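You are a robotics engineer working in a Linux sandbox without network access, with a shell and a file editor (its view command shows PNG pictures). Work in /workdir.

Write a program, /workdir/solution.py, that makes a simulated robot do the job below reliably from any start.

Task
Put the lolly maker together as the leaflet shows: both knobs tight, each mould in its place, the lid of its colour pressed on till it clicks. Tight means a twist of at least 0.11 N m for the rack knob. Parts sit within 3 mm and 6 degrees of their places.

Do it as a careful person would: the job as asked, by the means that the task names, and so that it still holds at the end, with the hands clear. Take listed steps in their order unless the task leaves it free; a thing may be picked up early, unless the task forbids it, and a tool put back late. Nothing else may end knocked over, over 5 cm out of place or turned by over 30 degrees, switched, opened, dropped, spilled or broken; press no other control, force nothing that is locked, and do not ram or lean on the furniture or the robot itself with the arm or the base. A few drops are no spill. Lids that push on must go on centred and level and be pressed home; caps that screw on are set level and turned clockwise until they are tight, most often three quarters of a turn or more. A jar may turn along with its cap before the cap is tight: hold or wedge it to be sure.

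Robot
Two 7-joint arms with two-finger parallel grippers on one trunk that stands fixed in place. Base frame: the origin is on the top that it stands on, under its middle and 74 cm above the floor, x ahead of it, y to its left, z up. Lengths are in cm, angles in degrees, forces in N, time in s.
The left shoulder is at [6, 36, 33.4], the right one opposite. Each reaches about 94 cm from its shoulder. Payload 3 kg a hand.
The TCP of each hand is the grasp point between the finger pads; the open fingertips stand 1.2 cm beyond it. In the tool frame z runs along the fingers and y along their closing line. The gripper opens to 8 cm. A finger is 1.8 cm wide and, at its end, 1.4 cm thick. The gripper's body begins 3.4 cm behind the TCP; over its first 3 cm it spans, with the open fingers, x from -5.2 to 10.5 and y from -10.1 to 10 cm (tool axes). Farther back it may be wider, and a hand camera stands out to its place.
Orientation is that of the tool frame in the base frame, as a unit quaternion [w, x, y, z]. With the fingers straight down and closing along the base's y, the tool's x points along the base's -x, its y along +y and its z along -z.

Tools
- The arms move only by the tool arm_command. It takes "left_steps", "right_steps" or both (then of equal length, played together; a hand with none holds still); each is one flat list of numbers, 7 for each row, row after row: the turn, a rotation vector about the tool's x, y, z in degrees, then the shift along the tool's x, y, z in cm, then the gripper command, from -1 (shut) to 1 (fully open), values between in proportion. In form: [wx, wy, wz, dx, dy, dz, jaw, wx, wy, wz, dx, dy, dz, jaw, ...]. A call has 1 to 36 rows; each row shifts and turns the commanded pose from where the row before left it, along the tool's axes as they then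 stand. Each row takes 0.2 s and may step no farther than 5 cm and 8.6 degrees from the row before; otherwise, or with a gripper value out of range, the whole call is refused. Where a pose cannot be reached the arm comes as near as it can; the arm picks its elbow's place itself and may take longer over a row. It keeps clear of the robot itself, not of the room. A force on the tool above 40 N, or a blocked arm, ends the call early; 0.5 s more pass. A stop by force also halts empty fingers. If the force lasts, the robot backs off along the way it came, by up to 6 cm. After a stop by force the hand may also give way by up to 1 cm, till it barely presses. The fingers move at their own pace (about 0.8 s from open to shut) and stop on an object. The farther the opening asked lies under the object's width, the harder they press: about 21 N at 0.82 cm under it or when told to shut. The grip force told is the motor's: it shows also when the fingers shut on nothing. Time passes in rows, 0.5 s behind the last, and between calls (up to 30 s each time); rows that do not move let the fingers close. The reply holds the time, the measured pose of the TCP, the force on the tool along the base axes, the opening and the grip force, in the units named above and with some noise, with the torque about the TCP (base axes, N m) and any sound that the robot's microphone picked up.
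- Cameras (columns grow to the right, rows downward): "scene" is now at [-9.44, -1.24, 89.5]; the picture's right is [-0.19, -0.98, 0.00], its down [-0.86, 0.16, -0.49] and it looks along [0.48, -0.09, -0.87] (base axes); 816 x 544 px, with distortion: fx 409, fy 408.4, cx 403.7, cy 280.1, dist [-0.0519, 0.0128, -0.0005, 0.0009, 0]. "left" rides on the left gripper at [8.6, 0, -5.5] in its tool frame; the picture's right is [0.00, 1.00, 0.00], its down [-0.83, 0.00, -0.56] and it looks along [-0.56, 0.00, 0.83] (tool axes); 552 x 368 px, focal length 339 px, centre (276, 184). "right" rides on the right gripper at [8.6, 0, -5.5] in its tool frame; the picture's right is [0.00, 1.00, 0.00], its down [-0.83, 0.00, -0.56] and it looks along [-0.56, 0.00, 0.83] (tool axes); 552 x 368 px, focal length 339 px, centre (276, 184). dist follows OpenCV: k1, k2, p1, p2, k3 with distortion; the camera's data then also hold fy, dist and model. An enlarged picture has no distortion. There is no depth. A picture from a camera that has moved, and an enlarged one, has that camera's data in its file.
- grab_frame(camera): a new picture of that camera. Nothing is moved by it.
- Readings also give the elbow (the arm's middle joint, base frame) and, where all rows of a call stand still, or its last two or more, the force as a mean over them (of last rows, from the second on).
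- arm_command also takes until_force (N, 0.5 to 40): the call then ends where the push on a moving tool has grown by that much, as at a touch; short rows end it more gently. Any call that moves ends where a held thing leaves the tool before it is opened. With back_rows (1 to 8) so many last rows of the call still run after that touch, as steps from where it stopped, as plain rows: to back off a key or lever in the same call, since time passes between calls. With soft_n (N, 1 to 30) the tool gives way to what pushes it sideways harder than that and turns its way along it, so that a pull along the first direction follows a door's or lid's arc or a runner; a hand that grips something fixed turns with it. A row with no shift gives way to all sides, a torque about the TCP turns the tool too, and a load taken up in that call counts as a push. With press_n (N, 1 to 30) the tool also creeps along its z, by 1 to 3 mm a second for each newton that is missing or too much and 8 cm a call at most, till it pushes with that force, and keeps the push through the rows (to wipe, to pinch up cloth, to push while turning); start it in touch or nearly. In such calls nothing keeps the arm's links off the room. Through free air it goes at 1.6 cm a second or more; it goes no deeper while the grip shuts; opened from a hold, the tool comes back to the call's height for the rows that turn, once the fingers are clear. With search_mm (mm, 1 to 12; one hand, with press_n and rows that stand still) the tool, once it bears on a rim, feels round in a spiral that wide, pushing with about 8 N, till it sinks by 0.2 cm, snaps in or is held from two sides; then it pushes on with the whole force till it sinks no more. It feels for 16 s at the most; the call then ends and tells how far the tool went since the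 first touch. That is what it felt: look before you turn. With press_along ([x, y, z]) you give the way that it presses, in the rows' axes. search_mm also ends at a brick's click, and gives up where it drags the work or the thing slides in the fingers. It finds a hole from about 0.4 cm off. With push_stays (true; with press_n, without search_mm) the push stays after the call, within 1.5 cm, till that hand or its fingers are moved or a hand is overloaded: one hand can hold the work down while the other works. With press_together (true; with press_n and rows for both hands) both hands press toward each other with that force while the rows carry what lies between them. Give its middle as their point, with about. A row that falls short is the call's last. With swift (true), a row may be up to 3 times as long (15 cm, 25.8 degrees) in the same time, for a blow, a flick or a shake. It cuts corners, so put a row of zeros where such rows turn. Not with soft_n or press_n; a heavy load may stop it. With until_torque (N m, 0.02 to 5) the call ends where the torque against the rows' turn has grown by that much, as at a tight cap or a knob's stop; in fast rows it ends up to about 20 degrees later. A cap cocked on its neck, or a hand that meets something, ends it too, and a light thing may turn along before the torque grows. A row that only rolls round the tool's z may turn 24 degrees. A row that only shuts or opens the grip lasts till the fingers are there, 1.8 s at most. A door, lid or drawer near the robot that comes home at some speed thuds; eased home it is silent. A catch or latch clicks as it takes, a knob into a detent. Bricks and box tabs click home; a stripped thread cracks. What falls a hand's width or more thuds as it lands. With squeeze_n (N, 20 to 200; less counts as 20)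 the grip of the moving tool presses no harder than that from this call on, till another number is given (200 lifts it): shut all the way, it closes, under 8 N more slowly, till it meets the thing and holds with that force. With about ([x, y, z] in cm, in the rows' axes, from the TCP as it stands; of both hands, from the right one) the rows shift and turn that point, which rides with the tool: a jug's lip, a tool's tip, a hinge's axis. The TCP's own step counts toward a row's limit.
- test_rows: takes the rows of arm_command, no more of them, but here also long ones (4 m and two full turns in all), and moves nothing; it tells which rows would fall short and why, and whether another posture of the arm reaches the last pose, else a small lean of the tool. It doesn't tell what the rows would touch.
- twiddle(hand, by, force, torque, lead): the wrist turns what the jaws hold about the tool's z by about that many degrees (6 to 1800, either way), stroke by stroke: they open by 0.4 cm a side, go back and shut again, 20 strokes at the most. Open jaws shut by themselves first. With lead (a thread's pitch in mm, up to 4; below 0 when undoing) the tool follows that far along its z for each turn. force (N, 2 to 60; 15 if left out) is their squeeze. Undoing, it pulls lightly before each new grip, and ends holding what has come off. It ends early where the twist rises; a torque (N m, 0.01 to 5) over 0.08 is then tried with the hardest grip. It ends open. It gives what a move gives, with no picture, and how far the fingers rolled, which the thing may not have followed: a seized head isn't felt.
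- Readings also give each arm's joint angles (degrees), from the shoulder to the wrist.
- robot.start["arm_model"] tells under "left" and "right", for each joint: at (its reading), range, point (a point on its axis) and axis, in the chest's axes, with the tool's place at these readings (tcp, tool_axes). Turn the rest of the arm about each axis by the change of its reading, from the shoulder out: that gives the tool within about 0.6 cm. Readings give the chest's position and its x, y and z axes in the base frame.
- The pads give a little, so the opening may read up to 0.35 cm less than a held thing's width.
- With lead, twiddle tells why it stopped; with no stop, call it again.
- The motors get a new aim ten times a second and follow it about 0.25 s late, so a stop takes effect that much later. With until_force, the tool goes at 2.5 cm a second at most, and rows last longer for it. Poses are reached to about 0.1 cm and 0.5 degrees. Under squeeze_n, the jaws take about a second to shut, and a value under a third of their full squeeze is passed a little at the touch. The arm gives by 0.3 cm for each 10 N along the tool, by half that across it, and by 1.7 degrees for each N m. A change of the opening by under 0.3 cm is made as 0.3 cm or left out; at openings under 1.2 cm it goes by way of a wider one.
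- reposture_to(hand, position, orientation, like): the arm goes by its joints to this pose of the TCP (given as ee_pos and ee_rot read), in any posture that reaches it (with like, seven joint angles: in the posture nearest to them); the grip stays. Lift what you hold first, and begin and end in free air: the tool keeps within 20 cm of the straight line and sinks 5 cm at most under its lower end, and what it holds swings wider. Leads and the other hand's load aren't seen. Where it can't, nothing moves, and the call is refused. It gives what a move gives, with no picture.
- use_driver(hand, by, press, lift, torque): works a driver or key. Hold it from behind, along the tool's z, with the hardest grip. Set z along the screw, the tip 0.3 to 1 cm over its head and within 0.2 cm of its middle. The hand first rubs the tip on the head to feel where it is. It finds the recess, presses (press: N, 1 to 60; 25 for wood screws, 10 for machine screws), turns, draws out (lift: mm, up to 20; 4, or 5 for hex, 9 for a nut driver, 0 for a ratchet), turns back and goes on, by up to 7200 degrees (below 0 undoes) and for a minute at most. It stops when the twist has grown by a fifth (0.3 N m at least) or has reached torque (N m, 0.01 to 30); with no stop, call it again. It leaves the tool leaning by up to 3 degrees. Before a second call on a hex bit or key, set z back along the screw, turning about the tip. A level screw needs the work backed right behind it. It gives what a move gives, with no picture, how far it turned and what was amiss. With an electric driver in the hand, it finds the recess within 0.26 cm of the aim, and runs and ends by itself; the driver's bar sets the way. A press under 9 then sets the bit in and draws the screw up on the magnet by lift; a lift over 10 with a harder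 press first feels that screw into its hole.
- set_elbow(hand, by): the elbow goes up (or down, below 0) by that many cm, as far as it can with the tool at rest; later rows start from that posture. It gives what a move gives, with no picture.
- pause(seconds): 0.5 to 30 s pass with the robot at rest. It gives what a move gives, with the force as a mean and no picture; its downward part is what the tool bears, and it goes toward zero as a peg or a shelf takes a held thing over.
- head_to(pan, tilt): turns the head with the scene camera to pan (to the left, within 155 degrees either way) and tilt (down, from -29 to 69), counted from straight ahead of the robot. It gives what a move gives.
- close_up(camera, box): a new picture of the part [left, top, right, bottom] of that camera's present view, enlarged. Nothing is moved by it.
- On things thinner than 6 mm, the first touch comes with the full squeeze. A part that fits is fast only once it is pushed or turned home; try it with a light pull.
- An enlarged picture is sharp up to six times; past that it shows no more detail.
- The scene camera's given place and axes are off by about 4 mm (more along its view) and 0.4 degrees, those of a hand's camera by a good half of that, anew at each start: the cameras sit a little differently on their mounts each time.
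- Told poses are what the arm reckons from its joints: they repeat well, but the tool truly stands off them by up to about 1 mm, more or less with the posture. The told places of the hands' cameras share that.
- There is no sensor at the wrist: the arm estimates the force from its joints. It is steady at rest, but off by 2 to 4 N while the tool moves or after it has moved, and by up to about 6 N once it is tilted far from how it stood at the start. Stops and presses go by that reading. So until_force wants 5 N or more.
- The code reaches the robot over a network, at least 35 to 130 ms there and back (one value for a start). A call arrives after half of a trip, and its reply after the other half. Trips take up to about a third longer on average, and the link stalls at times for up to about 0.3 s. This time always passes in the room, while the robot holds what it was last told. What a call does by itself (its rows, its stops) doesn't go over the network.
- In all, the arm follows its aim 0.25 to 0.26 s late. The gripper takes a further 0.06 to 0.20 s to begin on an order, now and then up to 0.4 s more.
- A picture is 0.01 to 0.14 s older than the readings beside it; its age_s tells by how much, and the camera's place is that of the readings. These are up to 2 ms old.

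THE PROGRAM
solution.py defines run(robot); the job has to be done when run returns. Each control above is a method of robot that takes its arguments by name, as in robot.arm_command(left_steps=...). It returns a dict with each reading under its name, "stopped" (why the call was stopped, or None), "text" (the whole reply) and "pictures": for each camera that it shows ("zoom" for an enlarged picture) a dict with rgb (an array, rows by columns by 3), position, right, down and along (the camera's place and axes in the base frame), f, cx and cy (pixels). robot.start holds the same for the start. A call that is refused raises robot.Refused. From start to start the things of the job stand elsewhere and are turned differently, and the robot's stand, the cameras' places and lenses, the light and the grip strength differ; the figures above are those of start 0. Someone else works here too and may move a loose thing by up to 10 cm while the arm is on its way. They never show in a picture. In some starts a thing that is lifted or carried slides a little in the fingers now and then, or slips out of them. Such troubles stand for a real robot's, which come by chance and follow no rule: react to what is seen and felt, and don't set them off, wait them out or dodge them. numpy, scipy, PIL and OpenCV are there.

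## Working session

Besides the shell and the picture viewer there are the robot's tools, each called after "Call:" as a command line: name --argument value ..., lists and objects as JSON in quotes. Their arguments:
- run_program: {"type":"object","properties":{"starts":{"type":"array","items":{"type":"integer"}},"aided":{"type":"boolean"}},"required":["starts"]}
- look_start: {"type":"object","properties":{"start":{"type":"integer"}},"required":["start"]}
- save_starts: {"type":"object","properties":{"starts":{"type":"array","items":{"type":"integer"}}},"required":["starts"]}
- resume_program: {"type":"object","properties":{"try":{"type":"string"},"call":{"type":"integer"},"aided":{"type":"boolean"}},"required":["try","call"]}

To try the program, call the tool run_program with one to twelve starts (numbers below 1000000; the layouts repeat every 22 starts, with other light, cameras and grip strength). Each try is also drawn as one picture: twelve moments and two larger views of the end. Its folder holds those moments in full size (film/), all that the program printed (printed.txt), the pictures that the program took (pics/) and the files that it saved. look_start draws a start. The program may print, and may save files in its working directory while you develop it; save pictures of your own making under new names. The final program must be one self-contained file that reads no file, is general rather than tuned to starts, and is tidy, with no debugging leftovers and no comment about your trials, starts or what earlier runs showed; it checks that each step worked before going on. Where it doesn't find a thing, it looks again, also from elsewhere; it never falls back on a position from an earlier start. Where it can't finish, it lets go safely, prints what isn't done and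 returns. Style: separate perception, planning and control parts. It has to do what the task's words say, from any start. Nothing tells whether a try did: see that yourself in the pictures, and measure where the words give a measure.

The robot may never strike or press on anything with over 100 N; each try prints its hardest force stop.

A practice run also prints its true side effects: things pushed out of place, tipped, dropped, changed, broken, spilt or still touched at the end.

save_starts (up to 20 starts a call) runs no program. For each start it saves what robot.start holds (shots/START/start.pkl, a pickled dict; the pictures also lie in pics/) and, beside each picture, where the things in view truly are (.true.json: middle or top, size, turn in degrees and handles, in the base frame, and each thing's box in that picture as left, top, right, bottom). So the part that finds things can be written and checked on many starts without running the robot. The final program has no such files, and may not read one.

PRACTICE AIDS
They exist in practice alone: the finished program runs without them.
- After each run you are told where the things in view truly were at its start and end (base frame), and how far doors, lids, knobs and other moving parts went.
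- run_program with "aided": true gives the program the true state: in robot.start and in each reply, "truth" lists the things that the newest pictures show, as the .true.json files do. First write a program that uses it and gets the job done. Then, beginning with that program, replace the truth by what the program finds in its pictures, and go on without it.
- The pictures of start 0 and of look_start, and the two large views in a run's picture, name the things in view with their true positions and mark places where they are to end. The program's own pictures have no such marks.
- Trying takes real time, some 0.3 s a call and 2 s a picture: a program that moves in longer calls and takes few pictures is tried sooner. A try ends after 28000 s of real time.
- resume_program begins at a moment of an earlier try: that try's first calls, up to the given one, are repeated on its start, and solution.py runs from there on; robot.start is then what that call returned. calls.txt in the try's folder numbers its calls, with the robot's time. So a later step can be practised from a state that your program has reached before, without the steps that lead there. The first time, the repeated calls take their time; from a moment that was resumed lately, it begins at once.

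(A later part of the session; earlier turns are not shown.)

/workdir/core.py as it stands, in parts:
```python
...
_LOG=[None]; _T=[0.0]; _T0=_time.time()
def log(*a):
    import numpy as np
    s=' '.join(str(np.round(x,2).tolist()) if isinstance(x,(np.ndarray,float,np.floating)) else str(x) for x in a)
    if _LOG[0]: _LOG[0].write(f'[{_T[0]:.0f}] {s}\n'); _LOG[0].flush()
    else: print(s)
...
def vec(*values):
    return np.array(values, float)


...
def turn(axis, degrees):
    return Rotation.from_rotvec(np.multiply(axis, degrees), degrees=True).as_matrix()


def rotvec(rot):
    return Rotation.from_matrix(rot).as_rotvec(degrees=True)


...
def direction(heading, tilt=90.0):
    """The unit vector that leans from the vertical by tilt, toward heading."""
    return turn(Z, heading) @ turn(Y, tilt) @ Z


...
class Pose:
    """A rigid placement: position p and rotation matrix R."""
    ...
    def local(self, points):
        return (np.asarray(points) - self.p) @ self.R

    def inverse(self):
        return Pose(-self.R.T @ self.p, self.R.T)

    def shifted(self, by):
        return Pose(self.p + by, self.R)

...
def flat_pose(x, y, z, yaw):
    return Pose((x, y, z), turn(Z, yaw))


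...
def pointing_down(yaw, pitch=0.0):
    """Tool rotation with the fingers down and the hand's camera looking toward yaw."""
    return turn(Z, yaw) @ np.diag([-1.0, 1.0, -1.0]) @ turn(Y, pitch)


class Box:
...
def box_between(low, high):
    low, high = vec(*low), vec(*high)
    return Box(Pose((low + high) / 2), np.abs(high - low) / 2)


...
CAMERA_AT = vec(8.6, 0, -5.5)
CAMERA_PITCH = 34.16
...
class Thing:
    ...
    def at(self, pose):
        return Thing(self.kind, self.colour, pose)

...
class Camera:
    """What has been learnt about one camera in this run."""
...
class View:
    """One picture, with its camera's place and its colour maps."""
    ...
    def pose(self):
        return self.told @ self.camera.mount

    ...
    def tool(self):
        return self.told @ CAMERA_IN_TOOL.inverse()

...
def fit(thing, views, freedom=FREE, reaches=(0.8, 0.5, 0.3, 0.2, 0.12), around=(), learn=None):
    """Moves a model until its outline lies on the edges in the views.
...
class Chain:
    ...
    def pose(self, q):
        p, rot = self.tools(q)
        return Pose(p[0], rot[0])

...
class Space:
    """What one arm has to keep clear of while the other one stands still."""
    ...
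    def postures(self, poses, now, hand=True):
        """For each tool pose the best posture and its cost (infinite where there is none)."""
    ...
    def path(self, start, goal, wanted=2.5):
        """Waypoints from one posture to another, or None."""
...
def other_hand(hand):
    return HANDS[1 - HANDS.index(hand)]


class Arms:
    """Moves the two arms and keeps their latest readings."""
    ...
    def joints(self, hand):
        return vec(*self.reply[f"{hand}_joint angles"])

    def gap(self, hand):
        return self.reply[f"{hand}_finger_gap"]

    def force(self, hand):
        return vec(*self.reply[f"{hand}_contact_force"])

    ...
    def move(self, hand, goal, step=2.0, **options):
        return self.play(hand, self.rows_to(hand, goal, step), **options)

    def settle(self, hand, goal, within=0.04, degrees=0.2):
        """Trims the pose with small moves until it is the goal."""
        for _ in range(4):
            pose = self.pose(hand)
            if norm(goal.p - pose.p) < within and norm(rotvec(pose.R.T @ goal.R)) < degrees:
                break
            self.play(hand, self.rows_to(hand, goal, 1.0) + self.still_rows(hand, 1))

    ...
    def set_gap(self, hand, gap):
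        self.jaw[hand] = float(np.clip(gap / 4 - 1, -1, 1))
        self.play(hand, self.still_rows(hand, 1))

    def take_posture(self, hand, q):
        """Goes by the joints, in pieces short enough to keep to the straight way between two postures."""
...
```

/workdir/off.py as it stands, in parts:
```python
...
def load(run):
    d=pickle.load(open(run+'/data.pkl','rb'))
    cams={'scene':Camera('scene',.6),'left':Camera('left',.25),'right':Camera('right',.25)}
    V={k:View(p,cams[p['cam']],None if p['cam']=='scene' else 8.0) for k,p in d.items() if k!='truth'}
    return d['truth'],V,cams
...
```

```bash
cd /workdir && cat src/20_kin.py src/30_control.py; cat d2.py off.py build.py devhead.py mt.py
```

```text
# ======================================================================
# Planning: kinematics, clearance and paths
# ======================================================================

class Chain:
    """Kinematics and outline of one arm, on batches of joint angles."""

    EASY = vec(0, 0, 0, 115, 0, 65, -20)

    def __init__(self, model, chest):
        self.at = vec(*model["at"])
        self.low, self.high = np.array(model["range"], float).T
        self.axes = unit(np.array(model["axis"], float))
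        self.points = np.array(model["point"], float) + chest
        self.tool = Pose(vec(*model["tcp"]) + chest, Rotation.from_matrix(np.transpose(model["tool_axes"])).as_matrix())
        self.cross = np.array([np.cross(np.eye(3), a) for a in self.axes])
        self.shoulder = self.points[0]
        self.link, self.centres, self.radii = map(np.array, zip(*self._outline()))

    def _outline(self):
        """Balls that cover the arm, as (link, centre, radius)."""
        p, a = self.points, self.axes
        forearm = a[4] * np.sign(a[4] @ (p[4] - p[3]))
        below_elbow = p[4] - forearm * ((p[4] - p[3]) @ forearm)
        runs = [(0, p[0] * (1, 1, 0) + 5 * Z, p[0] - 12 * Z, 4, 7.5),
                (1, p[1] - 6 * a[1], p[1] + 6 * a[1], 3, 7.0),
                (2, p[1] + 0.3 * (p[2] - p[1]), p[2] + 0.2 * (p[1] - p[2]), 4, 6.8),
                (3, p[3] - 5.5 * a[3], p[3] + 5.5 * a[3], 3, 6.5),
                (4, below_elbow + 3 * forearm, below_elbow + 17 * forearm, 4, 6.5),
                (5, p[4] - 15 * forearm + 4 * a[5], p[4] + 7 * a[5], 4, 5.5),
                (5, p[4] - 15 * forearm, p[4], 3, 5.3),
                (6, self.tool((0, 0, -23)), self.tool((0, 0, -15)), 3, 5.0),
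                (7, self.tool((0, -7, -9.5)), self.tool((0, 7, -9.5)), 4, 4.0),
                (7, self.tool((0, -8.3, -5.3)), self.tool((0, 8.3, -5.3)), 6, 2.9),
                (7, self.tool((-3.8, 0, -6.3)), self.tool((8.9, 0, -6.8)), 2, 2.5),
                (7, self.tool((0, -4.8, -0.7)), self.tool((0, 4.8, -0.7)), 5, 2.1)]
        return [(link, centre, radius) for link, start, end, count, radius in runs
                for centre in np.linspace(start, end, count)]

    def _motions(self, q):
        """How each link has moved from the model's posture: rotations and shifts."""
        angle = np.radians(np.atleast_2d(q) - self.at)[:, :, None, None]
        own = np.eye(3) + np.sin(angle) * self.cross + (1 - np.cos(angle)) * (self.cross @ self.cross)
        rots, shifts = [np.broadcast_to(np.eye(3), own[:, 0].shape)], [np.zeros((len(own), 3))]
        for i in range(7):
            rots.append(rots[i] @ own[:, i])
            shifts.append(shifts[i] + (rots[i] - rots[i + 1]) @ self.points[i])
        return np.stack(rots, 1), np.stack(shifts, 1)

    def tools(self, q):
        rots, shifts = self._motions(q)
        return rots[:, 7] @ self.tool.p + shifts[:, 7], rots[:, 7] @ self.tool.R

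    def pose(self, q):
        p, rot = self.tools(q)
        return Pose(p[0], rot[0])

    def balls(self, q):
        rots, shifts = self._motions(q)
        return np.einsum("nbij,bj->nbi", rots[:, self.link], self.centres) + shifts[:, self.link]

    def margin(self, q):
        """Degrees to the nearest joint limit, or to the stretched elbow."""
        return np.minimum(np.minimum(q - self.low, self.high - q).min(-1), q[..., 3] - 30)

    def solve(self, p, rot, q, rounds=40, relax=0.25):
        """Inverse kinematics from the seeds q; spare freedom goes into staying off the limits."""
        q = np.array(q, float)
        low, high = self.low + 1.5, self.high - 1.5
        low[3] = 31.0
        for k in range(rounds + 1):
            rots, shifts = self._motions(q)
            tcp = rots[:, 7] @ self.tool.p + shifts[:, 7]
            twist = Rotation.from_matrix(rot @ np.swapaxes(rots[:, 7] @ self.tool.R, 1, 2)).as_rotvec()
            error = np.hstack([(p - tcp) / 30, twist])
            if k == rounds:
                return q, (norm(error[:, :3]) < 0.002) & (norm(twist) < 0.005)
            axes = np.einsum("njab,jb->nja", rots[:, :7], self.axes)
            points = np.einsum("njab,jb->nja", rots[:, :7], self.points) + shifts[:, :7]
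            jac = np.concatenate([np.cross(axes, tcp[:, None] - points) / 30, axes], 2)
            room = np.minimum(q - low, high - q)
            give = np.clip(room / 6, 0.15, 1)[:, :, None]
            push = (np.exp((low - q) / 12) - np.exp((q - high) / 12)) + np.radians(self.EASY - q) * 0.08
            push *= relax * (k < rounds - 6)
            wanted = error - np.einsum("nja,nj->na", jac, push)
            normal = np.swapaxes(jac, 1, 2) @ (give * jac) + 4e-4 * np.eye(6)
            step = (give * jac @ np.linalg.solve(normal, wanted[..., None]))[..., 0] + push
            step /= np.maximum(1, np.abs(step).max(1, keepdims=True) / 0.45)
            q = np.clip(q + np.degrees(step), low, high)

    def seeds(self, p, rot, now):
        """Starting postures for the inverse kinematics, several for each tool pose."""
        wrist = p - 20.7 * rot[:, :, 2] - self.shoulder
        bearing = np.degrees(np.arctan2(wrist[:, 1], wrist[:, 0])) * self.axes[0][2]
        seeds = [np.tile(now, (len(p), 1))]
        for roll, bend in ((-160, 0), (-45, 0), (70, 0), (-45, 60), (-45, -60)):
            seed = np.tile(vec(0, 0, bend, 115, 0, 65, roll), (len(p), 1))
            seed[:, 0] = bearing - bend
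            seeds.append(seed)
        return np.stack(seeds, 1)


MAST = [Cone(axis_pose((0, 0, 0), Z), 0, 6.0, 8, 6.0), Cone(axis_pose((0, 0, 0), unit(vec(-0.15, 0, 1))), 0, 5.0, 95, 5.0)]


class Space:
    """What one arm has to keep clear of while the other one stands still."""

    def __init__(self, chain, solids, other_chain, other_q, load=None):
        self.chain, self.solids = chain, list(solids) + MAST
        self.other, self.other_radii = other_chain.balls(other_q)[0], other_chain.radii
        self.load = np.zeros((0, 4)) if load is None else load
        self.moving = chain.link >= 2
        self.outer, self.inner = chain.link >= 5, chain.link <= 2

    def clearance(self, q, hand=True):
        """The least room (cm) round the arm in each posture; hand=False leaves the gripper to a finer check."""
        chain = self.chain
        balls = chain.balls(q)
        own = self._apart(balls[:, self.outer], chain.radii[self.outer], balls[:, self.inner], chain.radii[self.inner])
        other = self._apart(balls[:, self.moving], chain.radii[self.moving], self.other[None], self.other_radii)
        chosen = self.moving & (hand | (chain.link < 7))
        balls, radii = balls[:, chosen], chain.radii[chosen]
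        if hand and len(self.load):
            p, rot = chain.tools(q)
            balls = np.concatenate([balls, p[:, None] + self.load[:, :3] @ np.swapaxes(rot, 1, 2)], 1)
            radii = np.concatenate([radii, self.load[:, 3]])
        room = (np.minimum(distance_to(self.solids, balls), balls[..., 2]) - radii).min(1)
        return np.minimum(room, np.minimum(own + 1.5, other))

    @staticmethod
    def _apart(a, a_radii, b, b_radii):
        square = (a * a).sum(-1)[:, :, None] + (b * b).sum(-1)[:, None] - 2 * a @ np.swapaxes(b, 1, 2)
        return (np.sqrt(np.maximum(square, 0)) - a_radii[:, None] - b_radii).min((1, 2))

    def postures(self, poses, now, hand=True):
        """For each tool pose the best posture and its cost (infinite where there is none)."""
        chain = self.chain
        p, rot = np.array([pose.p for pose in poses]), np.array([pose.R for pose in poses])
        seeds = chain.seeds(p, rot, now)
        each = seeds.shape[1]
        q, solved = chain.solve(np.repeat(p, each, 0), np.repeat(rot, each, 0), seeds.reshape(-1, 7))
        cost = np.full(len(q), np.inf)
        if solved.any():
            cost[solved] = self.cost(q[solved], now, hand)
        best = cost.reshape(-1, each).argmin(1) + np.arange(len(poses)) * each
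        return q[best], cost[best]

    def cost(self, q, now, hand=True):
        room, margin = self.clearance(q, hand), self.chain.margin(q)
        cost = (12 / (margin + 1) + 3 / np.maximum(room, 0.1) + np.abs(q - now) @ vec(1, 1, 1, 1, 1, 1, 0.6) / 400
                + np.maximum(np.abs(q[:, [2, 4]]) - 60, 0).sum(1) / 100)
        return np.where((room > 1.0) & (margin > 2.5), cost, np.inf)

    def follow(self, q, poses):
        """The postures that carry on from q through the tool poses, or None if the arm cannot follow."""
        trail = []
        for pose in poses:
            after, solved = self.chain.solve(pose.p[None], pose.R[None], q[None], rounds=14, relax=0.03)
            if not solved[0] or np.abs(after[0] - q).max() > 30:
                return None
            q = after[0]
            trail.append(q)
        return np.array(trail)

    def path(self, start, goal, wanted=2.5):
        """Waypoints from one posture to another, or None."""
        ends = self.clearance(np.array([start, goal])) - 0.2

        def is_free(a, b):
            steps = np.linspace(a, b, int(np.abs(b - a).max() / 2.5) + 2)
            eased = [end + np.abs(steps - q).max(1) / 12 for end, q in zip(ends, (start, goal))]
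            return (self.clearance(steps) >= np.minimum(wanted, np.minimum(*eased))).all()

        if is_free(start, goal):
            return [goal]
        route = self._over(start, goal, is_free) or self._explore(start, goal, is_free)
        if route is None:
            return None
        short = [route[0]]
        while len(route) > 1:
            route = route[max(k for k in range(1, len(route)) if k == 1 or is_free(route[0], route[k])):]
            short.append(route[0])
        return short[1:]

    def _over(self, start, goal, is_free):
        """Tries the plain detours: up, across and down."""
        def raised(q, by):
            pose = self.chain.pose(q)
            return self.chain.solve(pose.p[None] + by * Z, pose.R[None], q[None], rounds=14, relax=0.03)[0][0]

        middle = (start + goal) / 2
        for by in (4, 8, 14, 22):
            for vias in ([raised(middle, by)], [raised(start, by), raised(goal, by)],
                         [raised(start, by), raised(middle, by), raised(goal, by)]):
                route = [start, *vias, goal]
                if all(is_free(a, b) for a, b in itertools.pairwise(route)):
                    return route
        return None

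    def _explore(self, start, goal, is_free):
        """Grows a tree of free moves from both ends until they meet."""
        random = np.random.default_rng(0)
        low = np.maximum(np.minimum(start, goal) - 45, self.chain.low + 4)
        high = np.minimum(np.maximum(start, goal) + 45, self.chain.high - 4)
        trees = [[[start]], [[goal]]]
        for k in range(800):
            grown, waiting = trees[k % 2], trees[1 - k % 2]
            aim = random.uniform(low, high)
            branch = min(grown, key=lambda b: norm(b[-1] - aim))
            new = branch[-1] + unit(aim - branch[-1]) * min(45, norm(aim - branch[-1]))
            if is_free(branch[-1], new):
                grown.append(branch + [new])
                facing = min(waiting, key=lambda b: norm(b[-1] - new))
                if is_free(new, facing[-1]):
                    return (grown[-1] + facing[::-1])[::1 if k % 2 == 0 else -1]
        return None


# ======================================================================
# Control
# ======================================================================

def other_hand(hand):
    return HANDS[1 - HANDS.index(hand)]


class Arms:
    """Moves the two arms and keeps their latest readings."""

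    def __init__(self, robot):
        self.robot, self.reply = robot, robot.start
        chest = vec(*robot.start["chest position"])
        self.chains = {hand: Chain(robot.start["arm_model"][hand], chest) for hand in HANDS}
        self.jaw = {hand: self.gap(hand) / 4 - 1 for hand in HANDS}

    def pose(self, hand):
        w, x, y, z = self.reply[f"{hand}_ee_rot"]
        return Pose(self.reply[f"{hand}_ee_pos"], Rotation.from_quat((x, y, z, w)).as_matrix())

    def joints(self, hand):
        return vec(*self.reply[f"{hand}_joint angles"])

    def gap(self, hand):
        return self.reply[f"{hand}_finger_gap"]

    def force(self, hand):
        return vec(*self.reply[f"{hand}_contact_force"])

    def call(self, name, **arguments):
        """Runs one control and returns why it stopped early, if it did."""
        try:
            reply = getattr(self.robot, name)(**arguments)
        except self.robot.Refused as refusal:
            raise Trouble(f"{name} was refused: {refusal}") from None
        self.reply = reply
        _T[0] = reply["t"]; _extra = {k: v for k, v in reply.items() if k not in self.robot.start and "joints allow" not in k and k != "truth"}  #DEV
        if reply["stopped"] or _extra: log("   ", name, "STOP" if reply["stopped"] else "", reply["stopped"] or "", _extra)  #DEV
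        return reply["stopped"]

    def rows_to(self, hand, goal, step, turn_step=6.0):
        """Rows along the straight line from the present pose to the goal."""
        start = self.pose(hand)
        whole_turn, whole_shift = rotvec(start.R.T @ goal.R), goal.p - start.p
        count = int(max(1, np.ceil(norm(whole_shift) / step), np.ceil(norm(whole_turn) / turn_step)))
        return [[*(whole_turn / count), *(whole_shift / count @ start.R @ turn(whole_turn, k / count)), self.jaw[hand]]
                for k in range(count)]

    def still_rows(self, hand, count):
        return [[0, 0, 0, 0, 0, 0, self.jaw[hand]]] * count

    def play(self, hand, rows, **options):
        for first in range(0, len(rows), 36):
            steps = [float(value) for row in rows[first:first + 36] for value in row]
            stopped = self.call("arm_command", **{f"{hand}_steps": steps}, **options)
            if stopped:
                return stopped
        return None

    def move(self, hand, goal, step=2.0, **options):
        return self.play(hand, self.rows_to(hand, goal, step), **options)

    def settle(self, hand, goal, within=0.04, degrees=0.2):
        """Trims the pose with small moves until it is the goal."""
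        for _ in range(4):
            pose = self.pose(hand)
            if norm(goal.p - pose.p) < within and norm(rotvec(pose.R.T @ goal.R)) < degrees:
                break
            self.play(hand, self.rows_to(hand, goal, 1.0) + self.still_rows(hand, 1))

    def falls_short(self, hand, goal):
        """Why the robot could not move straight to the goal, or None."""
        steps = [float(value) for row in self.rows_to(hand, goal, 2.0)[:36] for value in row]
        return self.robot.test_rows(**{f"{hand}_steps": steps}).get(f"{hand} hand would fall short")

    def set_gap(self, hand, gap):
        self.jaw[hand] = float(np.clip(gap / 4 - 1, -1, 1))
        self.play(hand, self.still_rows(hand, 1))

    def take_posture(self, hand, q):
        """Goes by the joints, in pieces short enough to keep to the straight way between two postures."""
        chain, start = self.chains[hand], self.joints(hand)
        pieces = int(np.max(np.abs(q - start) / (35, 30, 45, 35, 60, 45, 120))) + 1
        for via in np.linspace(start, q, pieces + 1)[1:]:
            pose = chain.pose(via)
            x, y, z, w = Rotation.from_matrix(pose.R).as_quat().tolist()
            stopped = self.call("reposture_to", hand=hand, position=pose.p.tolist(), orientation=[w, x, y, z],
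                                like=via.tolist())
            if np.abs(self.joints(hand) - via).max() > 3: log("    posture differs", via, self.joints(hand))  #DEV
            if stopped:
                return stopped
        return None

def viewing(target, heading, elevation, distance):
    rot = pointing_down(heading, elevation - 90 + CAMERA_PITCH)
    return Pose(target - direction(heading, 90 + elevation) * distance - rot @ CAMERA_AT, rot)
def run(robot):
    _LOG[0]=open('log.txt','w')
    A=Arms(robot); data={'truth':robot.start['truth']}
    solids=[Box(flat_pose(26,23,13,50),(24,10,14)),box_between((-10,-60,0),(110,70,9.6))]
    def space(h): return Space(A.chains[h],solids,A.chains[other_hand(h)],A.joints(other_hand(h)))
    def goq(h,q):
        p=space(h).path(A.joints(h),q)
        if p is None: log('no path'); return False
        for w in p: A.take_posture(h,w)
        return True
    def goto(h,poses,extra=0):
        q,c=space(h).postures(poses,A.joints(h)); c=c+extra; k=c.argmin(); log(h,'goto',poses[k].p,q[k],c[k])
        return np.isfinite(c[k]) and goq(h,q[k])
    def park(h): goq(h,vec(-30,-15,0,105,0,88,-20))
    def shot(name,h,box=None):
        r=robot.grab_frame(camera=h) if box is None else robot.close_up(camera=h,box=box)
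        data[name]=dict(list(r['pictures'].values())[0],cam=h)
    def zoom(name,h,P,w):
        t=A.pose(h); c=Pose(t(CAMERA_AT),t.R@turn(Y,-CAMERA_PITCH)); x,y,z=c.local(P)
        u,v=276+339*y/z,184-339*x/z; hw=min(276,max(46,339*w/z/2)); hh=hw*2/3
        u=np.clip(u,hw,552-hw); v=np.clip(v,hh,368-hh)
        shot(name,h,[float(u-hw),float(v-hh),float(u+hw),float(v+hh)])
    park('left'); park('right')
    shot('scene','scene')
    T=flat_pose(0,0,0,45)
    S=vec(*[t for t in data['truth'] if t['name']=='lolly stand'][0]['centre'])*(1,1,0)
    syaw=[t for t in data['truth'] if t['name']=='lolly stand'][0]['yaw']
    for h,us in (('right',(0,25)),('left',(48,70))):
        for u in us:
            ps=[(hd,el) for hd in (135,-45,45,225) for el in (85,75,65)]
            goto(h,[viewing(T((u,-35,0)),hd,el,42) for hd,el in ps],np.array([(85-el)*.05+(hd in (45,225)) for hd,el in ps]))
            shot(f'survey{u}',h)
        if h=='right':
            goto(h,[viewing(vec(28,20,10),135,50,45)]); shot('leaflet',h)
        for k in range(4):
            if goto(h,[viewing(S,syaw+45+90*k,55.84,d) for d in (30,34,38)],np.arange(3)): zoom(f'cal_{h}{k}',h,S,36)
        for i,t in enumerate(data['truth']):
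            P=vec(*t['centre'])
            if (t['tilt'] or 'knob' in t['name'] or i in (1,3,4,14)) and (h=='right')==('mould' in t['name']):
                ps=[(hd,el) for hd in range(0,360,45) for el in (85,70,55)]
                if goto(h,[viewing(P,hd,el,26) for hd,el in ps],np.array([(85-el)*.05 for hd,el in ps])):
                    zoom(f'look{i}',h,P,36 if i==1 else 18)
        park(h)
    _pickle.dump(data,open('data.pkl','wb'))
    log('real',_time.time()-_T0)
from core import *
import pickle,glob,time
np.set_printoptions(linewidth=200,suppress=True,precision=2)
def load(run):
    d=pickle.load(open(run+'/data.pkl','rb'))
    cams={'scene':Camera('scene',.6),'left':Camera('left',.25),'right':Camera('right',.25)}
    V={k:View(p,cams[p['cam']],None if p['cam']=='scene' else 8.0) for k,p in d.items() if k!='truth'}
    return d['truth'],V,cams
def draw(view,things,gain=1.3):
    im=np.clip(view.rgb*255*gain,0,255).astype(np.uint8).copy()
    for t in things:
        P,n=outline(t,view)
        for u,v in view.project(P):
            if 0<=u<im.shape[1]-1 and 0<=v<im.shape[0]-1: im[int(round(v)),int(round(u))]=(255,255,255) if t.kind not in('stand','leaflet') else (255,0,255)
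    return im
def classes(v):
    m=v.maps; c=lambda k,col:m[k][...,None]*np.array(col)
    im=c('red',(255,0,0))+c('yellow',(255,255,0))+c('green',(0,255,0))+c('blue',(0,80,255))+c('wood',(120,70,30))+c('table',(30,70,60))+c('white',(200,200,200))
    return (np.clip(im,0,255)*v.open[...,None]).astype(np.uint8)
def save(name,ims,cols=3,sc=1):
    ims=[cv2.resize(i,(int(552*sc),int(368*sc)),interpolation=cv2.INTER_AREA) for i in ims]
    while len(ims)%cols: ims.append(ims[0]*0)
    cv2.imwrite(name,np.vstack([np.hstack(ims[i:i+cols]) for i in range(0,len(ims),cols)])[...,::-1])
#!/usr/bin/env python3
# build.py [dev-suffix-file | final]
import sys,glob,re
src=''.join(open(f).read() for f in sorted(glob.glob('/workdir/src/*.py')))
if len(sys.argv)>1 and sys.argv[1]=='final':
    src=''.join(l for l in src.splitlines(True) if '#DEV' not in l)
    open('/workdir/solution.py','w').write(src)
else:
    src=open('/workdir/devhead.py').read()+src
    open('/workdir/core.py','w').write(src)
    if len(sys.argv)>1: open('/workdir/solution.py','w').write(src+open(sys.argv[1]).read())
import time as _time, pickle as _pickle
_LOG=[None]; _T=[0.0]; _T0=_time.time()
def log(*a):
    import numpy as np
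    s=' '.join(str(np.round(x,2).tolist()) if isinstance(x,(np.ndarray,float,np.floating)) else str(x) for x in a)
    if _LOG[0]: _LOG[0].write(f'[{_T[0]:.0f}] {s}\n'); _LOG[0].flush()
    else: print(s)
#!/usr/bin/env python3
# montage: mt.py out cols scale files...
import sys,cv2,numpy as np,os
out,cols,sc=sys.argv[1],int(sys.argv[2]),float(sys.argv[3])
ims=[]
for f in sys.argv[4:]:
    im=cv2.imread(f); im=cv2.resize(im,(int(552*sc),int(368*sc)),interpolation=cv2.INTER_AREA if im.shape[1]>552*sc else cv2.INTER_CUBIC)
    cv2.putText(im,os.path.basename(f)[:-4],(3,14),0,.45,(0,255,255),1); ims.append(im)
while len(ims)%cols: ims.append(ims[0]*0)
cv2.imwrite(out,np.vstack([np.hstack(ims[i:i+cols]) for i in range(0,len(ims),cols)]))
```

```bash
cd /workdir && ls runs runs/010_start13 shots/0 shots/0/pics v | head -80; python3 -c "
import json
d=json.load(open('shots/0/pics/000_scene.true.json'))
print(json.dumps(d)[:3500])"
```

```text
runs:
002_start1
004_start0
005_start0
006_start0
007_start0
008_start14
008_start17
008_start3
008_start9
009_start0
010_start13

runs/010_start13:
calls.txt
data.pkl
film
film.png
log.txt
pics
printed.txt
solution.py

shots/0:
pics
start.pkl

shots/0/pics:
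000_left.json
000_left.png
000_left.true.json
000_right.json
000_right.png
000_right.true.json
000_scene.json
000_scene.png
000_scene.true.json

v:
a.png
b.png
m0.png
m1.png
m2.png
m3.png
{"time_s": 0.0, "things": [{"name": "lolly stand", "centre": [46.5, 0.4, 3.0], "size": [25.0, 11.6, 6.0], "yaw": 40.0, "tilt": 0, "foot_top_z": [0.0, 6.0], "box": [313, 228, 410, 307]}, {"name": "mould rack", "centre": [22.3, -17.3, 2.2], "size": [24.2, 10.8, 0.8], "yaw": 45.0, "tilt": 0, "foot_top_z": [1.8, 2.6], "box": [406, 302, 499, 378]}, {"name": "red lolly mould", "centre": [28.1, -24.9, 4.1], "size": [3.6, 3.4, 6.6], "yaw": 45.0, "tilt": 0, "foot_top_z": [0.8, 7.4], "box": [470, 293, 487, 318]}, {"name": "yellow lolly mould", "centre": [47.3, -14.2, 3.3], "size": [3.6, 3.4, 6.6], "yaw": 116.0, "tilt": 0, "foot_top_z": [0.0, 6.6], "box": [409, 235, 424, 259]}, {"name": "green lolly mould", "centre": [31.0, -35.1, 4.1], "size": [3.6, 3.4, 6.6], "yaw": 155.0, "tilt": 0, "foot_top_z": [0.8, 7.4], "box": [507, 275, 527, 299]}, {"name": "green lolly mould", "centre": [18.2, -7.6, 3.3], "size": [3.6, 3.4, 6.6], "yaw": -63.0, "tilt": 0, "foot_top_z": [0.0, 6.6], "box": [404, 349, 421, 371]}, {"name": "red lolly mould", "centre": [29.1, -42.7, 1.5], "size": [3.6, 3.4, 6.6], "yaw": 43.0, "tilt": 86, "foot_top_z": [-0.5, 3.4], "box": [534, 281, 559, 310]}, {"name": "yellow lolly mould", "centre": [55.4, -11.6, 3.3], "size": [3.6, 3.4, 6.6], "yaw": 75.0, "tilt": 0, "foot_top_z": [0.0, 6.6], "box": [393, 211, 407, 236]}, {"name": "rack knob", "centre": [78.0, 12.1, 1.6], "size": [2.7, 2.7, 1.5], "yaw": 1.0, "tilt": 0, "foot_top_z": [0.8, 2.3], "box": [301, 174, 311, 184]}, {"name": "rack knob", "centre": [80.3, 17.8, 1.6], "size": [2.7, 2.7, 1.5], "yaw": 35.0, "tilt": 0, "foot_top_z": [0.8,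 2.3], "box": [281, 171, 291, 181]}, {"name": "red lolly lid", "centre": [70.6, 22.3, 5.5], "size": [4.2, 4.2, 8.2], "yaw": 47.0, "tilt": 0, "foot_top_z": [1.4, 9.6], "box": [258, 182, 275, 198]}, {"name": "yellow lolly lid", "centre": [71.3, 1.1, 2.3], "size": [4.2, 4.2, 8.2], "yaw": 147.0, "tilt": 115, "foot_top_z": [-1.6, 6.2], "box": [335, 177, 356, 202]}, {"name": "green lolly lid", "centre": [70.2, 32.9, 5.5], "size": [4.2, 4.2, 8.2], "yaw": 47.0, "tilt": 0, "foot_top_z": [1.4, 9.6], "box": [218, 189, 235, 205]}, {"name": "green lolly lid", "centre": [77.0, 33.0, 3.1], "size": [4.2, 4.2, 8.2], "yaw": -106.0, "tilt": 115, "foot_top_z": [-1.3, 7.5], "box": [225, 174, 240, 200]}, {"name": "red lolly lid", "centre": [65.1, 27.3, 5.5], "size": [4.2, 4.2, 8.2], "yaw": 47.0, "tilt": 0, "foot_top_z": [1.4, 9.6], "box": [239, 201, 256, 217]}, {"name": "yellow lolly lid", "centre": [75.7, 27.8, 5.5], "size": [4.2, 4.2, 8.2], "yaw": 47.0, "tilt": 0, "foot_top_z": [1.4, 9.6], "box": [238, 171, 254, 187]}]}
```

View /workdir/start0/pics/000_scene.png

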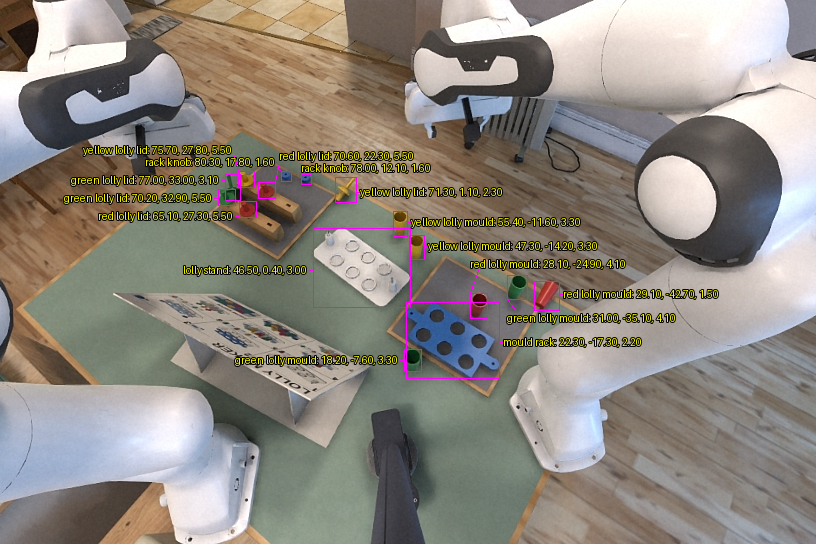

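```bash
cd /workdir && cat > elib.py <<'EOF'
def viewing(target, heading, elevation, distance):
    rot = pointing_down(heading, elevation - 90 + CAMERA_PITCH)
    return Pose(target - direction(heading, 90 + elevation) * distance - rot @ CAMERA_AT, rot)
class E:
    def __init__(s,robot):
        _LOG[0]=open('log.txt','w')
        s.robot=robot; s.A=Arms(robot); s.data={}
        s.cams={'scene':Camera('scene',.6),'left':Camera('left',.25),'right':Camera('right',.25)}
        s.solids=[Box(flat_pose(26,23,13,50),(24,10,14)),box_between((-10,-60,0),(110,70,9.6))]
    def space(s,h): A=s.A; return Space(A.chains[h],s.solids,A.chains[other_hand(h)],A.joints(other_hand(h)))
    def goq(s,h,q):
        p=s.space(h).path(s.A.joints(h),q)
        if p is None: log('no path'); return False
        for w in p: s.A.take_posture(h,w)
        return True
    def goto(s,h,poses,extra=0):
        q,c=s.space(h).postures(poses,s.A.joints(h)); c=c+extra; k=c.argmin()
        if not np.isfinite(c[k]): log('no posture'); return None
        s.goq(h,q[k]); return poses[k]
    def park(s,h): s.goq(h,vec(-30,-15,0,105,0,88,-20))
    def shot(s,name,h,box=None):
        r=s.robot.grab_frame(camera=h) if box is None else s.robot.close_up(camera=h,box=box)
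        s.data[name]=p=dict(list(r['pictures'].values())[0],cam=h,gap=None if h=='scene' else s.A.gap(h))
        cv2.imwrite(name+'.png',p['rgb'][...,::-1]); _pickle.dump(s.data,open('data.pkl','wb'))
        if 'truth' in r: s.truth=r['truth']
        return View(p,s.cams[h],p['gap'])
    def zoom(s,name,h,P,w):
        t=s.A.pose(h); c=Pose(t(CAMERA_AT),t.R@turn(Y,-CAMERA_PITCH)); x,y,z=c.local(P)
        u,v=276+339*y/z,184-339*x/z; hw=min(276,max(46,339*w/z/2)); hh=hw*2/3
        u=np.clip(u,hw,552-hw); v=np.clip(v,hh,368-hh)
        return s.shot(name,h,[float(u-hw),float(v-hh),float(u+hw),float(v+hh)])
    def tr(s,name):
        for t in s.truth:
            if name in t['name']: log('   truth',t['name'],t['centre'],t['yaw'],t['tilt'])
    def calib(s,h,S):
        vs=[]
        for k in range(4):
            if s.goto(h,[viewing(S.pose.p,S.pose.yaw+45+90*k,55.84,d) for d in (30,34,38)],np.arange(3)): vs.append(s.zoom(f'cal_{h}{k}',h,S.pose.p,36))
        f=fit(S,vs,(3,3,.1,.05,.05,40),(.8,.5,.3,.2,.12,.1,.1),learn=s.cams[h]); s.cams[h].slack=.05
        log('stand',f.thing.pose.p,f.thing.pose.yaw,f.support,'mount',s.cams[h].mount.p,rotvec(s.cams[h].mount.R))
        return f.thing
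    def st(s,h,tag):
        A=s.A; log(tag,A.pose(h).p,'gap',A.gap(h),'grip',A.reply[h+'_grip_force'],'F',A.force(h),'T',vec(*A.reply[h+'_torque']))
def show(tag,f): log(tag,f.thing.pose.p,'yaw',f.thing.pose.yaw,'tilt',f.thing.pose.tilt,'sup',f.support,'seen',f.seen)
EOF
cat > e1.py <<'EOF'
def run(robot):
    e=E(robot); A=e.A; h='left'; T=robot.start['truth']
    e.park('right')
    S=e.calib(h,Thing('stand','white',flat_pose(46.5,.4,0,40)))
    R=Thing('rack','blue',flat_pose(22.3,-17.3,1.8,45))
    vs=[]
    for k,hd in enumerate((-45,-90)):
        if e.goto(h,[viewing(R.pose.p,hd,el,30) for el in (55.84,65,75)],np.arange(3)): vs.append(e.zoom(f'rack{k}',h,R.pose.p,32))
    f=fit(R,vs,(3,3,.05,.05,.05,40)); show('rack',f); R=f.thing
    A.set_gap(h,4.4)
    G=e.goto(h,[R.pose@Pose((0,0,12),pointing_down(y)) for y in (0,180)])
    G=G.shifted(-11.3*Z)
    A.move(h,G.shifted(3.5*Z)); A.settle(h,G.shifted(3.5*Z)); e.shot('pregrasp',h)
    A.move(h,G,1.0,until_force=8); e.st(h,'down')
    A.set_gap(h,0); e.st(h,'shut')
    A.move(h,G.shifted(10*Z)); e.st(h,'lifted')
    v=e.shot('held',h); hold=G.inverse()@R.pose
    f=fit(R.at(A.pose(h)@hold),[v],(.3,.3,.3,3,3,3),(.3,.2,.12,.1)); show('held',f)
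    log('hold',hold.p,rotvec(hold.R)); h2=v.tool.inverse()@f.thing.pose; log('hold2',(hold.inverse()@h2).p,rotvec((hold.inverse()@h2).R))
    P=e.goto(h,[S.pose@flat_pose(0,0,13,y)@hold.inverse() for y in (0,180)]).shifted(-6.5*Z)
    A.move(h,P); A.settle(h,P); e.shot('over',h); e.tr('rack'); e.tr('stand')
    A.move(h,P.shifted(-2.8*Z),0.3,until_force=6); e.st(h,'on studs'); log('want',P.p-2.7*Z)
    e.shot('on',h); e.tr('rack'); e.tr('stand')
    A.set_gap(h,4.4); A.move(h,P.shifted(8*Z)); e.shot('after',h); e.tr('rack'); e.tr('stand')
EOF
cat elib.py e1.py > _e.py && ./build.py _e.py
```

```text
(no output)
```

Call:
run_program --starts '[0]' --aided true

```text
start 0: the program ran to its end; ended at 49 s after 41 calls; force stops 0; side effects: none; picture: runs/011_start0/film.png
truly, at the start (base frame, cm): lolly stand middle [46.5, 0.4, 3.0], turned 40.0 degrees; mould rack middle [22.3, -17.3, 2.2], turned 45.0 degrees; red lolly mould middle [28.1, -24.9, 4.1], turned 45.0 degrees; yellow lolly mould middle [47.3, -14.2, 3.3], turned 116.0 degrees; green lolly mould middle [31.0, -35.1, 4.1], turned 155.0 degrees; green lolly mould middle [18.2, -7.6, 3.3], turned -63.0 degrees; red lolly mould middle [29.1, -42.7, 1.5], turned 43.0 degrees; yellow lolly mould middle [55.4, -11.6, 3.3], turned 75.0 degrees; rack knob middle [78.0, 12.1, 1.6], turned 1.0 degrees; rack knob middle [80.3, 17.8, 1.6], turned 35.0 degrees; red lolly lid middle [70.6, 22.3, 5.5], turned 47.0 degrees; yellow lolly lid middle [71.3, 1.1, 2.3], turned 147.0 degrees; green lolly lid middle [70.2, 32.9, 5.5], turned 47.0 degrees; green lolly lid middle [77.0, 33.0, 3.1], turned -106.0 degrees; red lolly lid middle [65.1, 27.3, 5.5], turned 47.0 degrees; yellow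 lolly lid middle [75.7, 27.8, 5.5], turned 47.0 degrees
truly, at the end (base frame, cm): lolly stand middle [46.5, 0.4, 3.0], turned 40.0 degrees; mould rack middle [22.3, -17.3, 2.2], turned 45.0 degrees; red lolly mould middle [29.2, -25.9, 4.1], turned 42.0 degrees; yellow lolly mould middle [47.3, -14.2, 3.3], turned 116.0 degrees; green lolly mould middle [31.0, -35.1, 4.1], turned 155.0 degrees; green lolly mould middle [18.2, -7.6, 3.3], turned -63.0 degrees; red lolly mould middle [29.1, -42.7, 1.5], turned 43.0 degrees; yellow lolly mould middle [55.4, -11.6, 3.3], turned 75.0 degrees; lolly maker leaflet middle [24.4, 24.3, 13.3], turned 54.0 degrees; mould board middle [26.9, -21.9, 0.9], turned 45.0 degrees; lid board middle [70.6, 22.3, 2.8], turned 47.0 degrees
```

```bash
cd /workdir && r=runs/011_start0; cat $r/log.txt; ./mt.py v/a.png 3 .8 $r/{rack0,rack1,pregrasp,held,over,on}.png
```

```text
[19] stand [46.35, 0.29, 0.04] 39.27 0.97 mount [-0.02, -0.19, 0.2] [0.15, -0.06, -0.04]
[24] rack [22.11, -17.41, 1.67] yaw 44.68 tilt 0.02 sup 0.86 seen 1.0
[26]     arm_command   {'left_mean force': [-1.05, -0.68, -0.1], 'right_mean force': [0.98, 2.66, -2.14]}
[34]     arm_command STOP stopped in row 4 (left hand): the force on the tool changed by as much as was asked; the commanded pose now lies on the row's line, as far along as the tool got {'stopped in row 4 (left hand)': "the force on the tool changed by as much as was asked; the commanded pose now lies on the row's line, as far along as the tool got"}
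[34] down [22.09, -17.46, 3.93] gap 4.4 grip 0.0 F [-1.6, -1.4, -0.3] T [0.23, -0.12, -0.07]
[36]     arm_command   {'left_mean force': [-1.88, -0.62, -0.59], 'right_mean force': [0.97, 2.7, -2.2]}
[36] shut [22.09, -17.39, 3.93] gap 0.0 grip 14.9 F [-2.0, 0.0, -1.0] T [-0.09, -0.26, 0.08]
[37] lifted [22.12, -17.4, 12.36] gap 0.0 grip 14.8 F [0.0, -1.1, -1.3] T [0.18, 0.06, 0.06]
[37] held [22.12, -17.4, 11.66] yaw 44.67 tilt 0.36 sup 0.0 seen 0.31
[37] hold [-0.0, -0.0, 0.7] [180.0, -0.0, 0.0]
[37] hold2 [0.09, 0.01, 0.1] [0.09, -0.09, -0.05]
[43]    truth mould rack [22.3, -17.3, 2.2] 45.0 0
[43]    truth rack knob [78.0, 12.1, 1.6] 1.0 0
[43]    truth rack knob [80.3, 17.8, 1.6] 35.0 0
[43]    truth lolly stand [46.5, 0.4, 3.0] 40.0 0
[46] on studs [46.36, 0.26, 4.44] gap 0.0 grip 14.7 F [-0.8, -0.4, 0.8] T [-0.01, -0.2, 0.12]
[46] want [46.36, 0.29, 4.54]
[46]    truth mould rack [22.3, -17.3, 2.2] 45.0 0
[46]    truth rack knob [78.0, 12.1, 1.6] 1.0 0
[46]    truth rack knob [80.3, 17.8, 1.6] 35.0 0
[46]    truth lolly stand [46.5, 0.4, 3.0] 40.0 0
[47]     arm_command   {'left_mean force': [-0.65, -0.36, -0.65], 'right_mean force': [0.27, 2.88, -1.88]}
[49]    truth mould rack [22.3, -17.3, 2.2] 45.0 0
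[49]    truth rack knob [78.0, 12.1, 1.6] 1.0 0
[49]    truth rack knob [80.3, 17.8, 1.6] 35.0 0
[49]    truth lolly stand [46.5, 0.4, 3.0] 40.0 0
```

View /workdir/v/a.png

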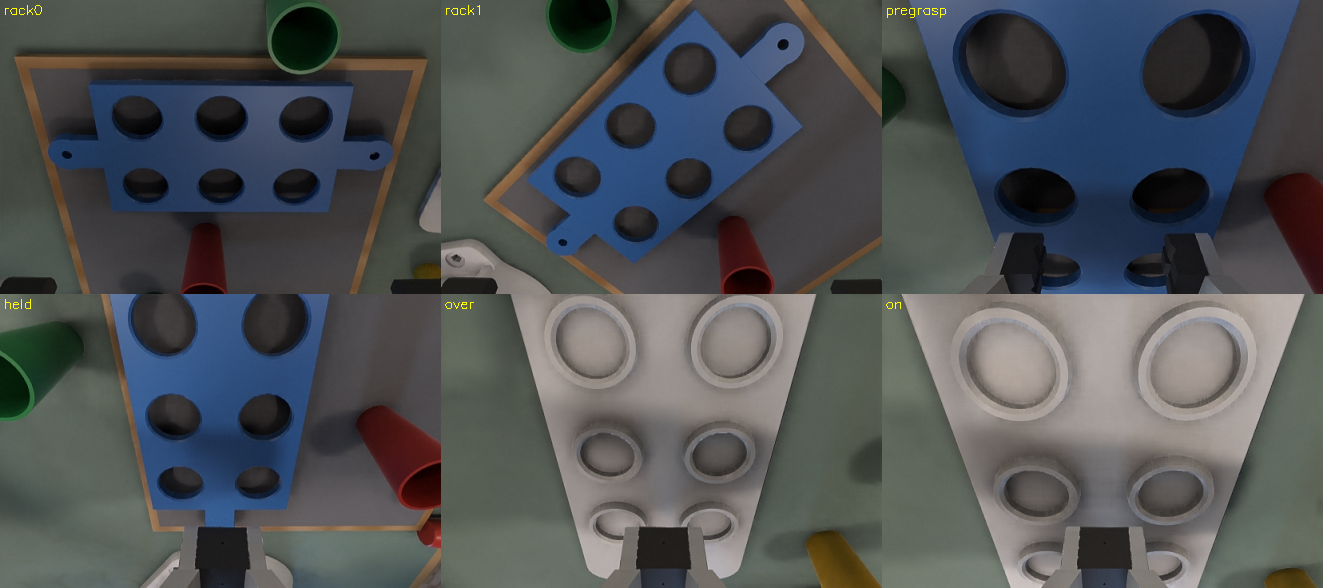

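```bash
cd /workdir && python3 - <<'EOF'
s=open('elib.py').read()
s=s.replace("""        for k in range(4):
            if s.goto(h,[viewing(S.pose.p,S.pose.yaw+45+90*k,55.84,d) for d in (30,34,38)],np.arange(3)): vs.append(s.zoom(f'cal_{h}{k}',h,S.pose.p,36))
""","""        for k,(hd,el,d,side) in enumerate(((0,55.84,28,9),(0,55.84,28,-9),(90,80,30,0),(180,55.84,38,0),(270,60,27,0))):
            if s.goto(h,[viewing(S.pose.p+side*direction(S.pose.yaw+135),S.pose.yaw+45+hd,el,d+x) for x in (0,4,8)],np.arange(3)): vs.append(s.zoom(f'cal_{h}{k}',h,S.pose.p,36))
""")
open('elib.py','w').write(s)
s=open('e1.py').read()
s=s.replace("R.pose@Pose((0,0,12),pointing_down(y)) for y in (0,180)","R.pose@Pose((x,y,12),pointing_down(-90*np.sign(y))) for x in (-2.8,2.8) for y in (-2.9,2.9)").replace("-11.3*Z","-11.1*Z").replace("4.4","4.2")
s=s.replace("A.set_gap(h,0); e.st(h,'shut')","A.set_gap(h,0); e.st(h,'shut'); e.shot('shut',h)")
open('e1.py','w').write(s)
EOF
cat elib.py e1.py > _e.py && ./build.py _e.py
```

```text
(no output)
```

Call:
run_program --starts '[0]' --aided true

```text
start 0: the program ran to its end; ended at 52 s after 43 calls; force stops 0; side effects: none; picture: runs/012_start0/film.png
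truly, at the start (base frame, cm): lolly stand middle [46.5, 0.4, 3.0], turned 40.0 degrees; mould rack middle [22.3, -17.3, 2.2], turned 45.0 degrees; red lolly mould middle [28.1, -24.9, 4.1], turned 45.0 degrees; yellow lolly mould middle [47.3, -14.2, 3.3], turned 116.0 degrees; green lolly mould middle [31.0, -35.1, 4.1], turned 155.0 degrees; green lolly mould middle [18.2, -7.6, 3.3], turned -63.0 degrees; red lolly mould middle [29.1, -42.7, 1.5], turned 43.0 degrees; yellow lolly mould middle [55.4, -11.6, 3.3], turned 75.0 degrees; rack knob middle [78.0, 12.1, 1.6], turned 1.0 degrees; rack knob middle [80.3, 17.8, 1.6], turned 35.0 degrees; red lolly lid middle [70.6, 22.3, 5.5], turned 47.0 degrees; yellow lolly lid middle [71.3, 1.1, 2.3], turned 147.0 degrees; green lolly lid middle [70.2, 32.9, 5.5], turned 47.0 degrees; green lolly lid middle [77.0, 33.0, 3.1], turned -106.0 degrees; red lolly lid middle [65.1, 27.3, 5.5], turned 47.0 degrees; yellow lolly lid middle [75.7, 27.8, 5.5], turned 47.0 degrees
truly, at the end (base frame, cm): lolly stand middle [46.5, 0.4, 3.0], turned 40.0 degrees; mould rack middle [22.2, -17.4, 2.2], turned 46.0 degrees; red lolly mould middle [28.1, -24.9, 4.1], turned 45.0 degrees; yellow lolly mould middle [47.3, -14.2, 3.3], turned 116.0 degrees; green lolly mould middle [31.0, -35.1, 4.1], turned 155.0 degrees; green lolly mould middle [18.2, -7.6, 3.3], turned -63.0 degrees; red lolly mould middle [29.1, -42.7, 1.5], turned 43.0 degrees; yellow lolly mould middle [55.4, -11.6, 3.3], turned 75.0 degrees; rack knob middle [80.3, 17.8, 1.6], turned 35.0 degrees; yellow lolly lid middle [71.3, 1.1, 2.3], turned 147.0 degrees; lolly maker leaflet middle [24.4, 24.3, 13.3], turned 54.0 degrees; mould board middle [26.9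, -21.9, 0.9], turned 45.0 degrees; lid board middle [70.6, 22.3, 2.8], turned 47.0 degrees
```

```bash
cd /workdir && r=$(ls -d runs/*|tail -1); grep -v 'mean force\|knob' $r/log.txt | cut -c1-200; ./mt.py v/a.png 3 .8 $r/{pregrasp,shut,held,over,on,after}.png
```

```text
[22] stand [46.35, 0.27, 0.02] 39.49 0.97 mount [-0.07, -0.26, 0.23] [0.08, 0.05, -0.18]
[27] rack [22.16, -17.38, 1.64] yaw 44.91 tilt 0.02 sup 0.85 seen 1.0
[36] down [18.11, -17.29, 2.55] gap 4.2 grip 0.1 F [-1.5, 0.2, 0.3] T [-0.01, -0.17, 0.24]
[37] shut [18.11, -17.29, 2.55] gap 2.68 grip 21.3 F [-1.6, 0.2, 0.2] T [-0.07, -0.16, 0.24]
[38]     arm_command STOP stopped in row 4 (left hand): the held thing left the tool; the commanded pose is now the measured one {'stopped in row 4 (left hand)': 'the held thing left the tool; the com
[38] lifted [18.23, -17.29, 9.46] gap 0.0 grip 14.6 F [-0.4, 0.0, 0.3] T [-0.04, -0.05, -0.03]
[38] held [22.31, -17.36, 8.6] yaw 44.62 tilt 0.45 sup 0.07 seen 0.31
[38] hold [-2.9, 2.8, 0.9] [-127.28, -127.28, -0.0]
[38] hold2 [0.14, -0.05, 0.24] [0.42, -0.03, -0.24]
[46]    truth mould rack [22.2, -17.4, 2.2] 46.0 0
[46]    truth lolly stand [46.5, 0.4, 3.0] 40.0 0
[48] on studs [42.33, 0.79, 4.53] gap 0.0 grip 14.7 F [-0.1, -0.6, 0.1] T [0.03, -0.11, 0.18]
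[48] want [42.35, 0.72, 4.72]
[48]    truth mould rack [22.2, -17.4, 2.2] 46.0 0
[48]    truth lolly stand [46.5, 0.4, 3.0] 40.0 0
[52]    truth mould rack [22.2, -17.4, 2.2] 46.0 0
[52]    truth lolly stand [46.5, 0.4, 3.0] 40.0 0
```

View /workdir/v/a.png

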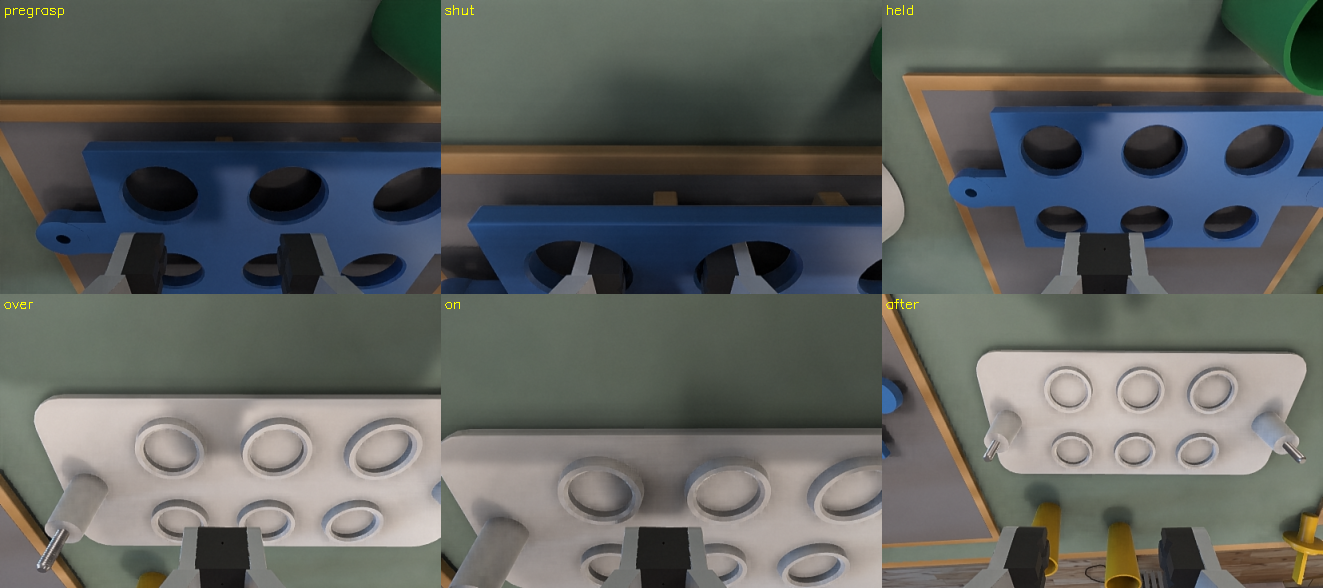

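```bash
cd /workdir && r=$(ls -d runs/*|tail -1); ls $r/film; sed -n 20,34p $r/calls.txt | cut -c1-150; cat $r/printed.txt | head
```

```text
00_0s.png
01_7s.png
02_12s.png
03_12s.png
04_18s.png
05_24s.png
06_30s.png
07_36s.png
08_42s.png
09_42s.png
10_49s.png
11_52s.png
20 26.9 s reposture_to
21 27.0 s close_up
22 28.2 s arm_command
23 29.9 s reposture_to
24 32.3 s reposture_to
25 33.8 s arm_command
26 33.8 s grab_frame
27 35.8 s arm_command
28 37.3 s arm_command
29 37.3 s grab_frame
30 38.5 s arm_command
31 38.5 s grab_frame
32 40.6 s reposture_to
33 42.0 s arm_command
34 43.0 s arm_command
```

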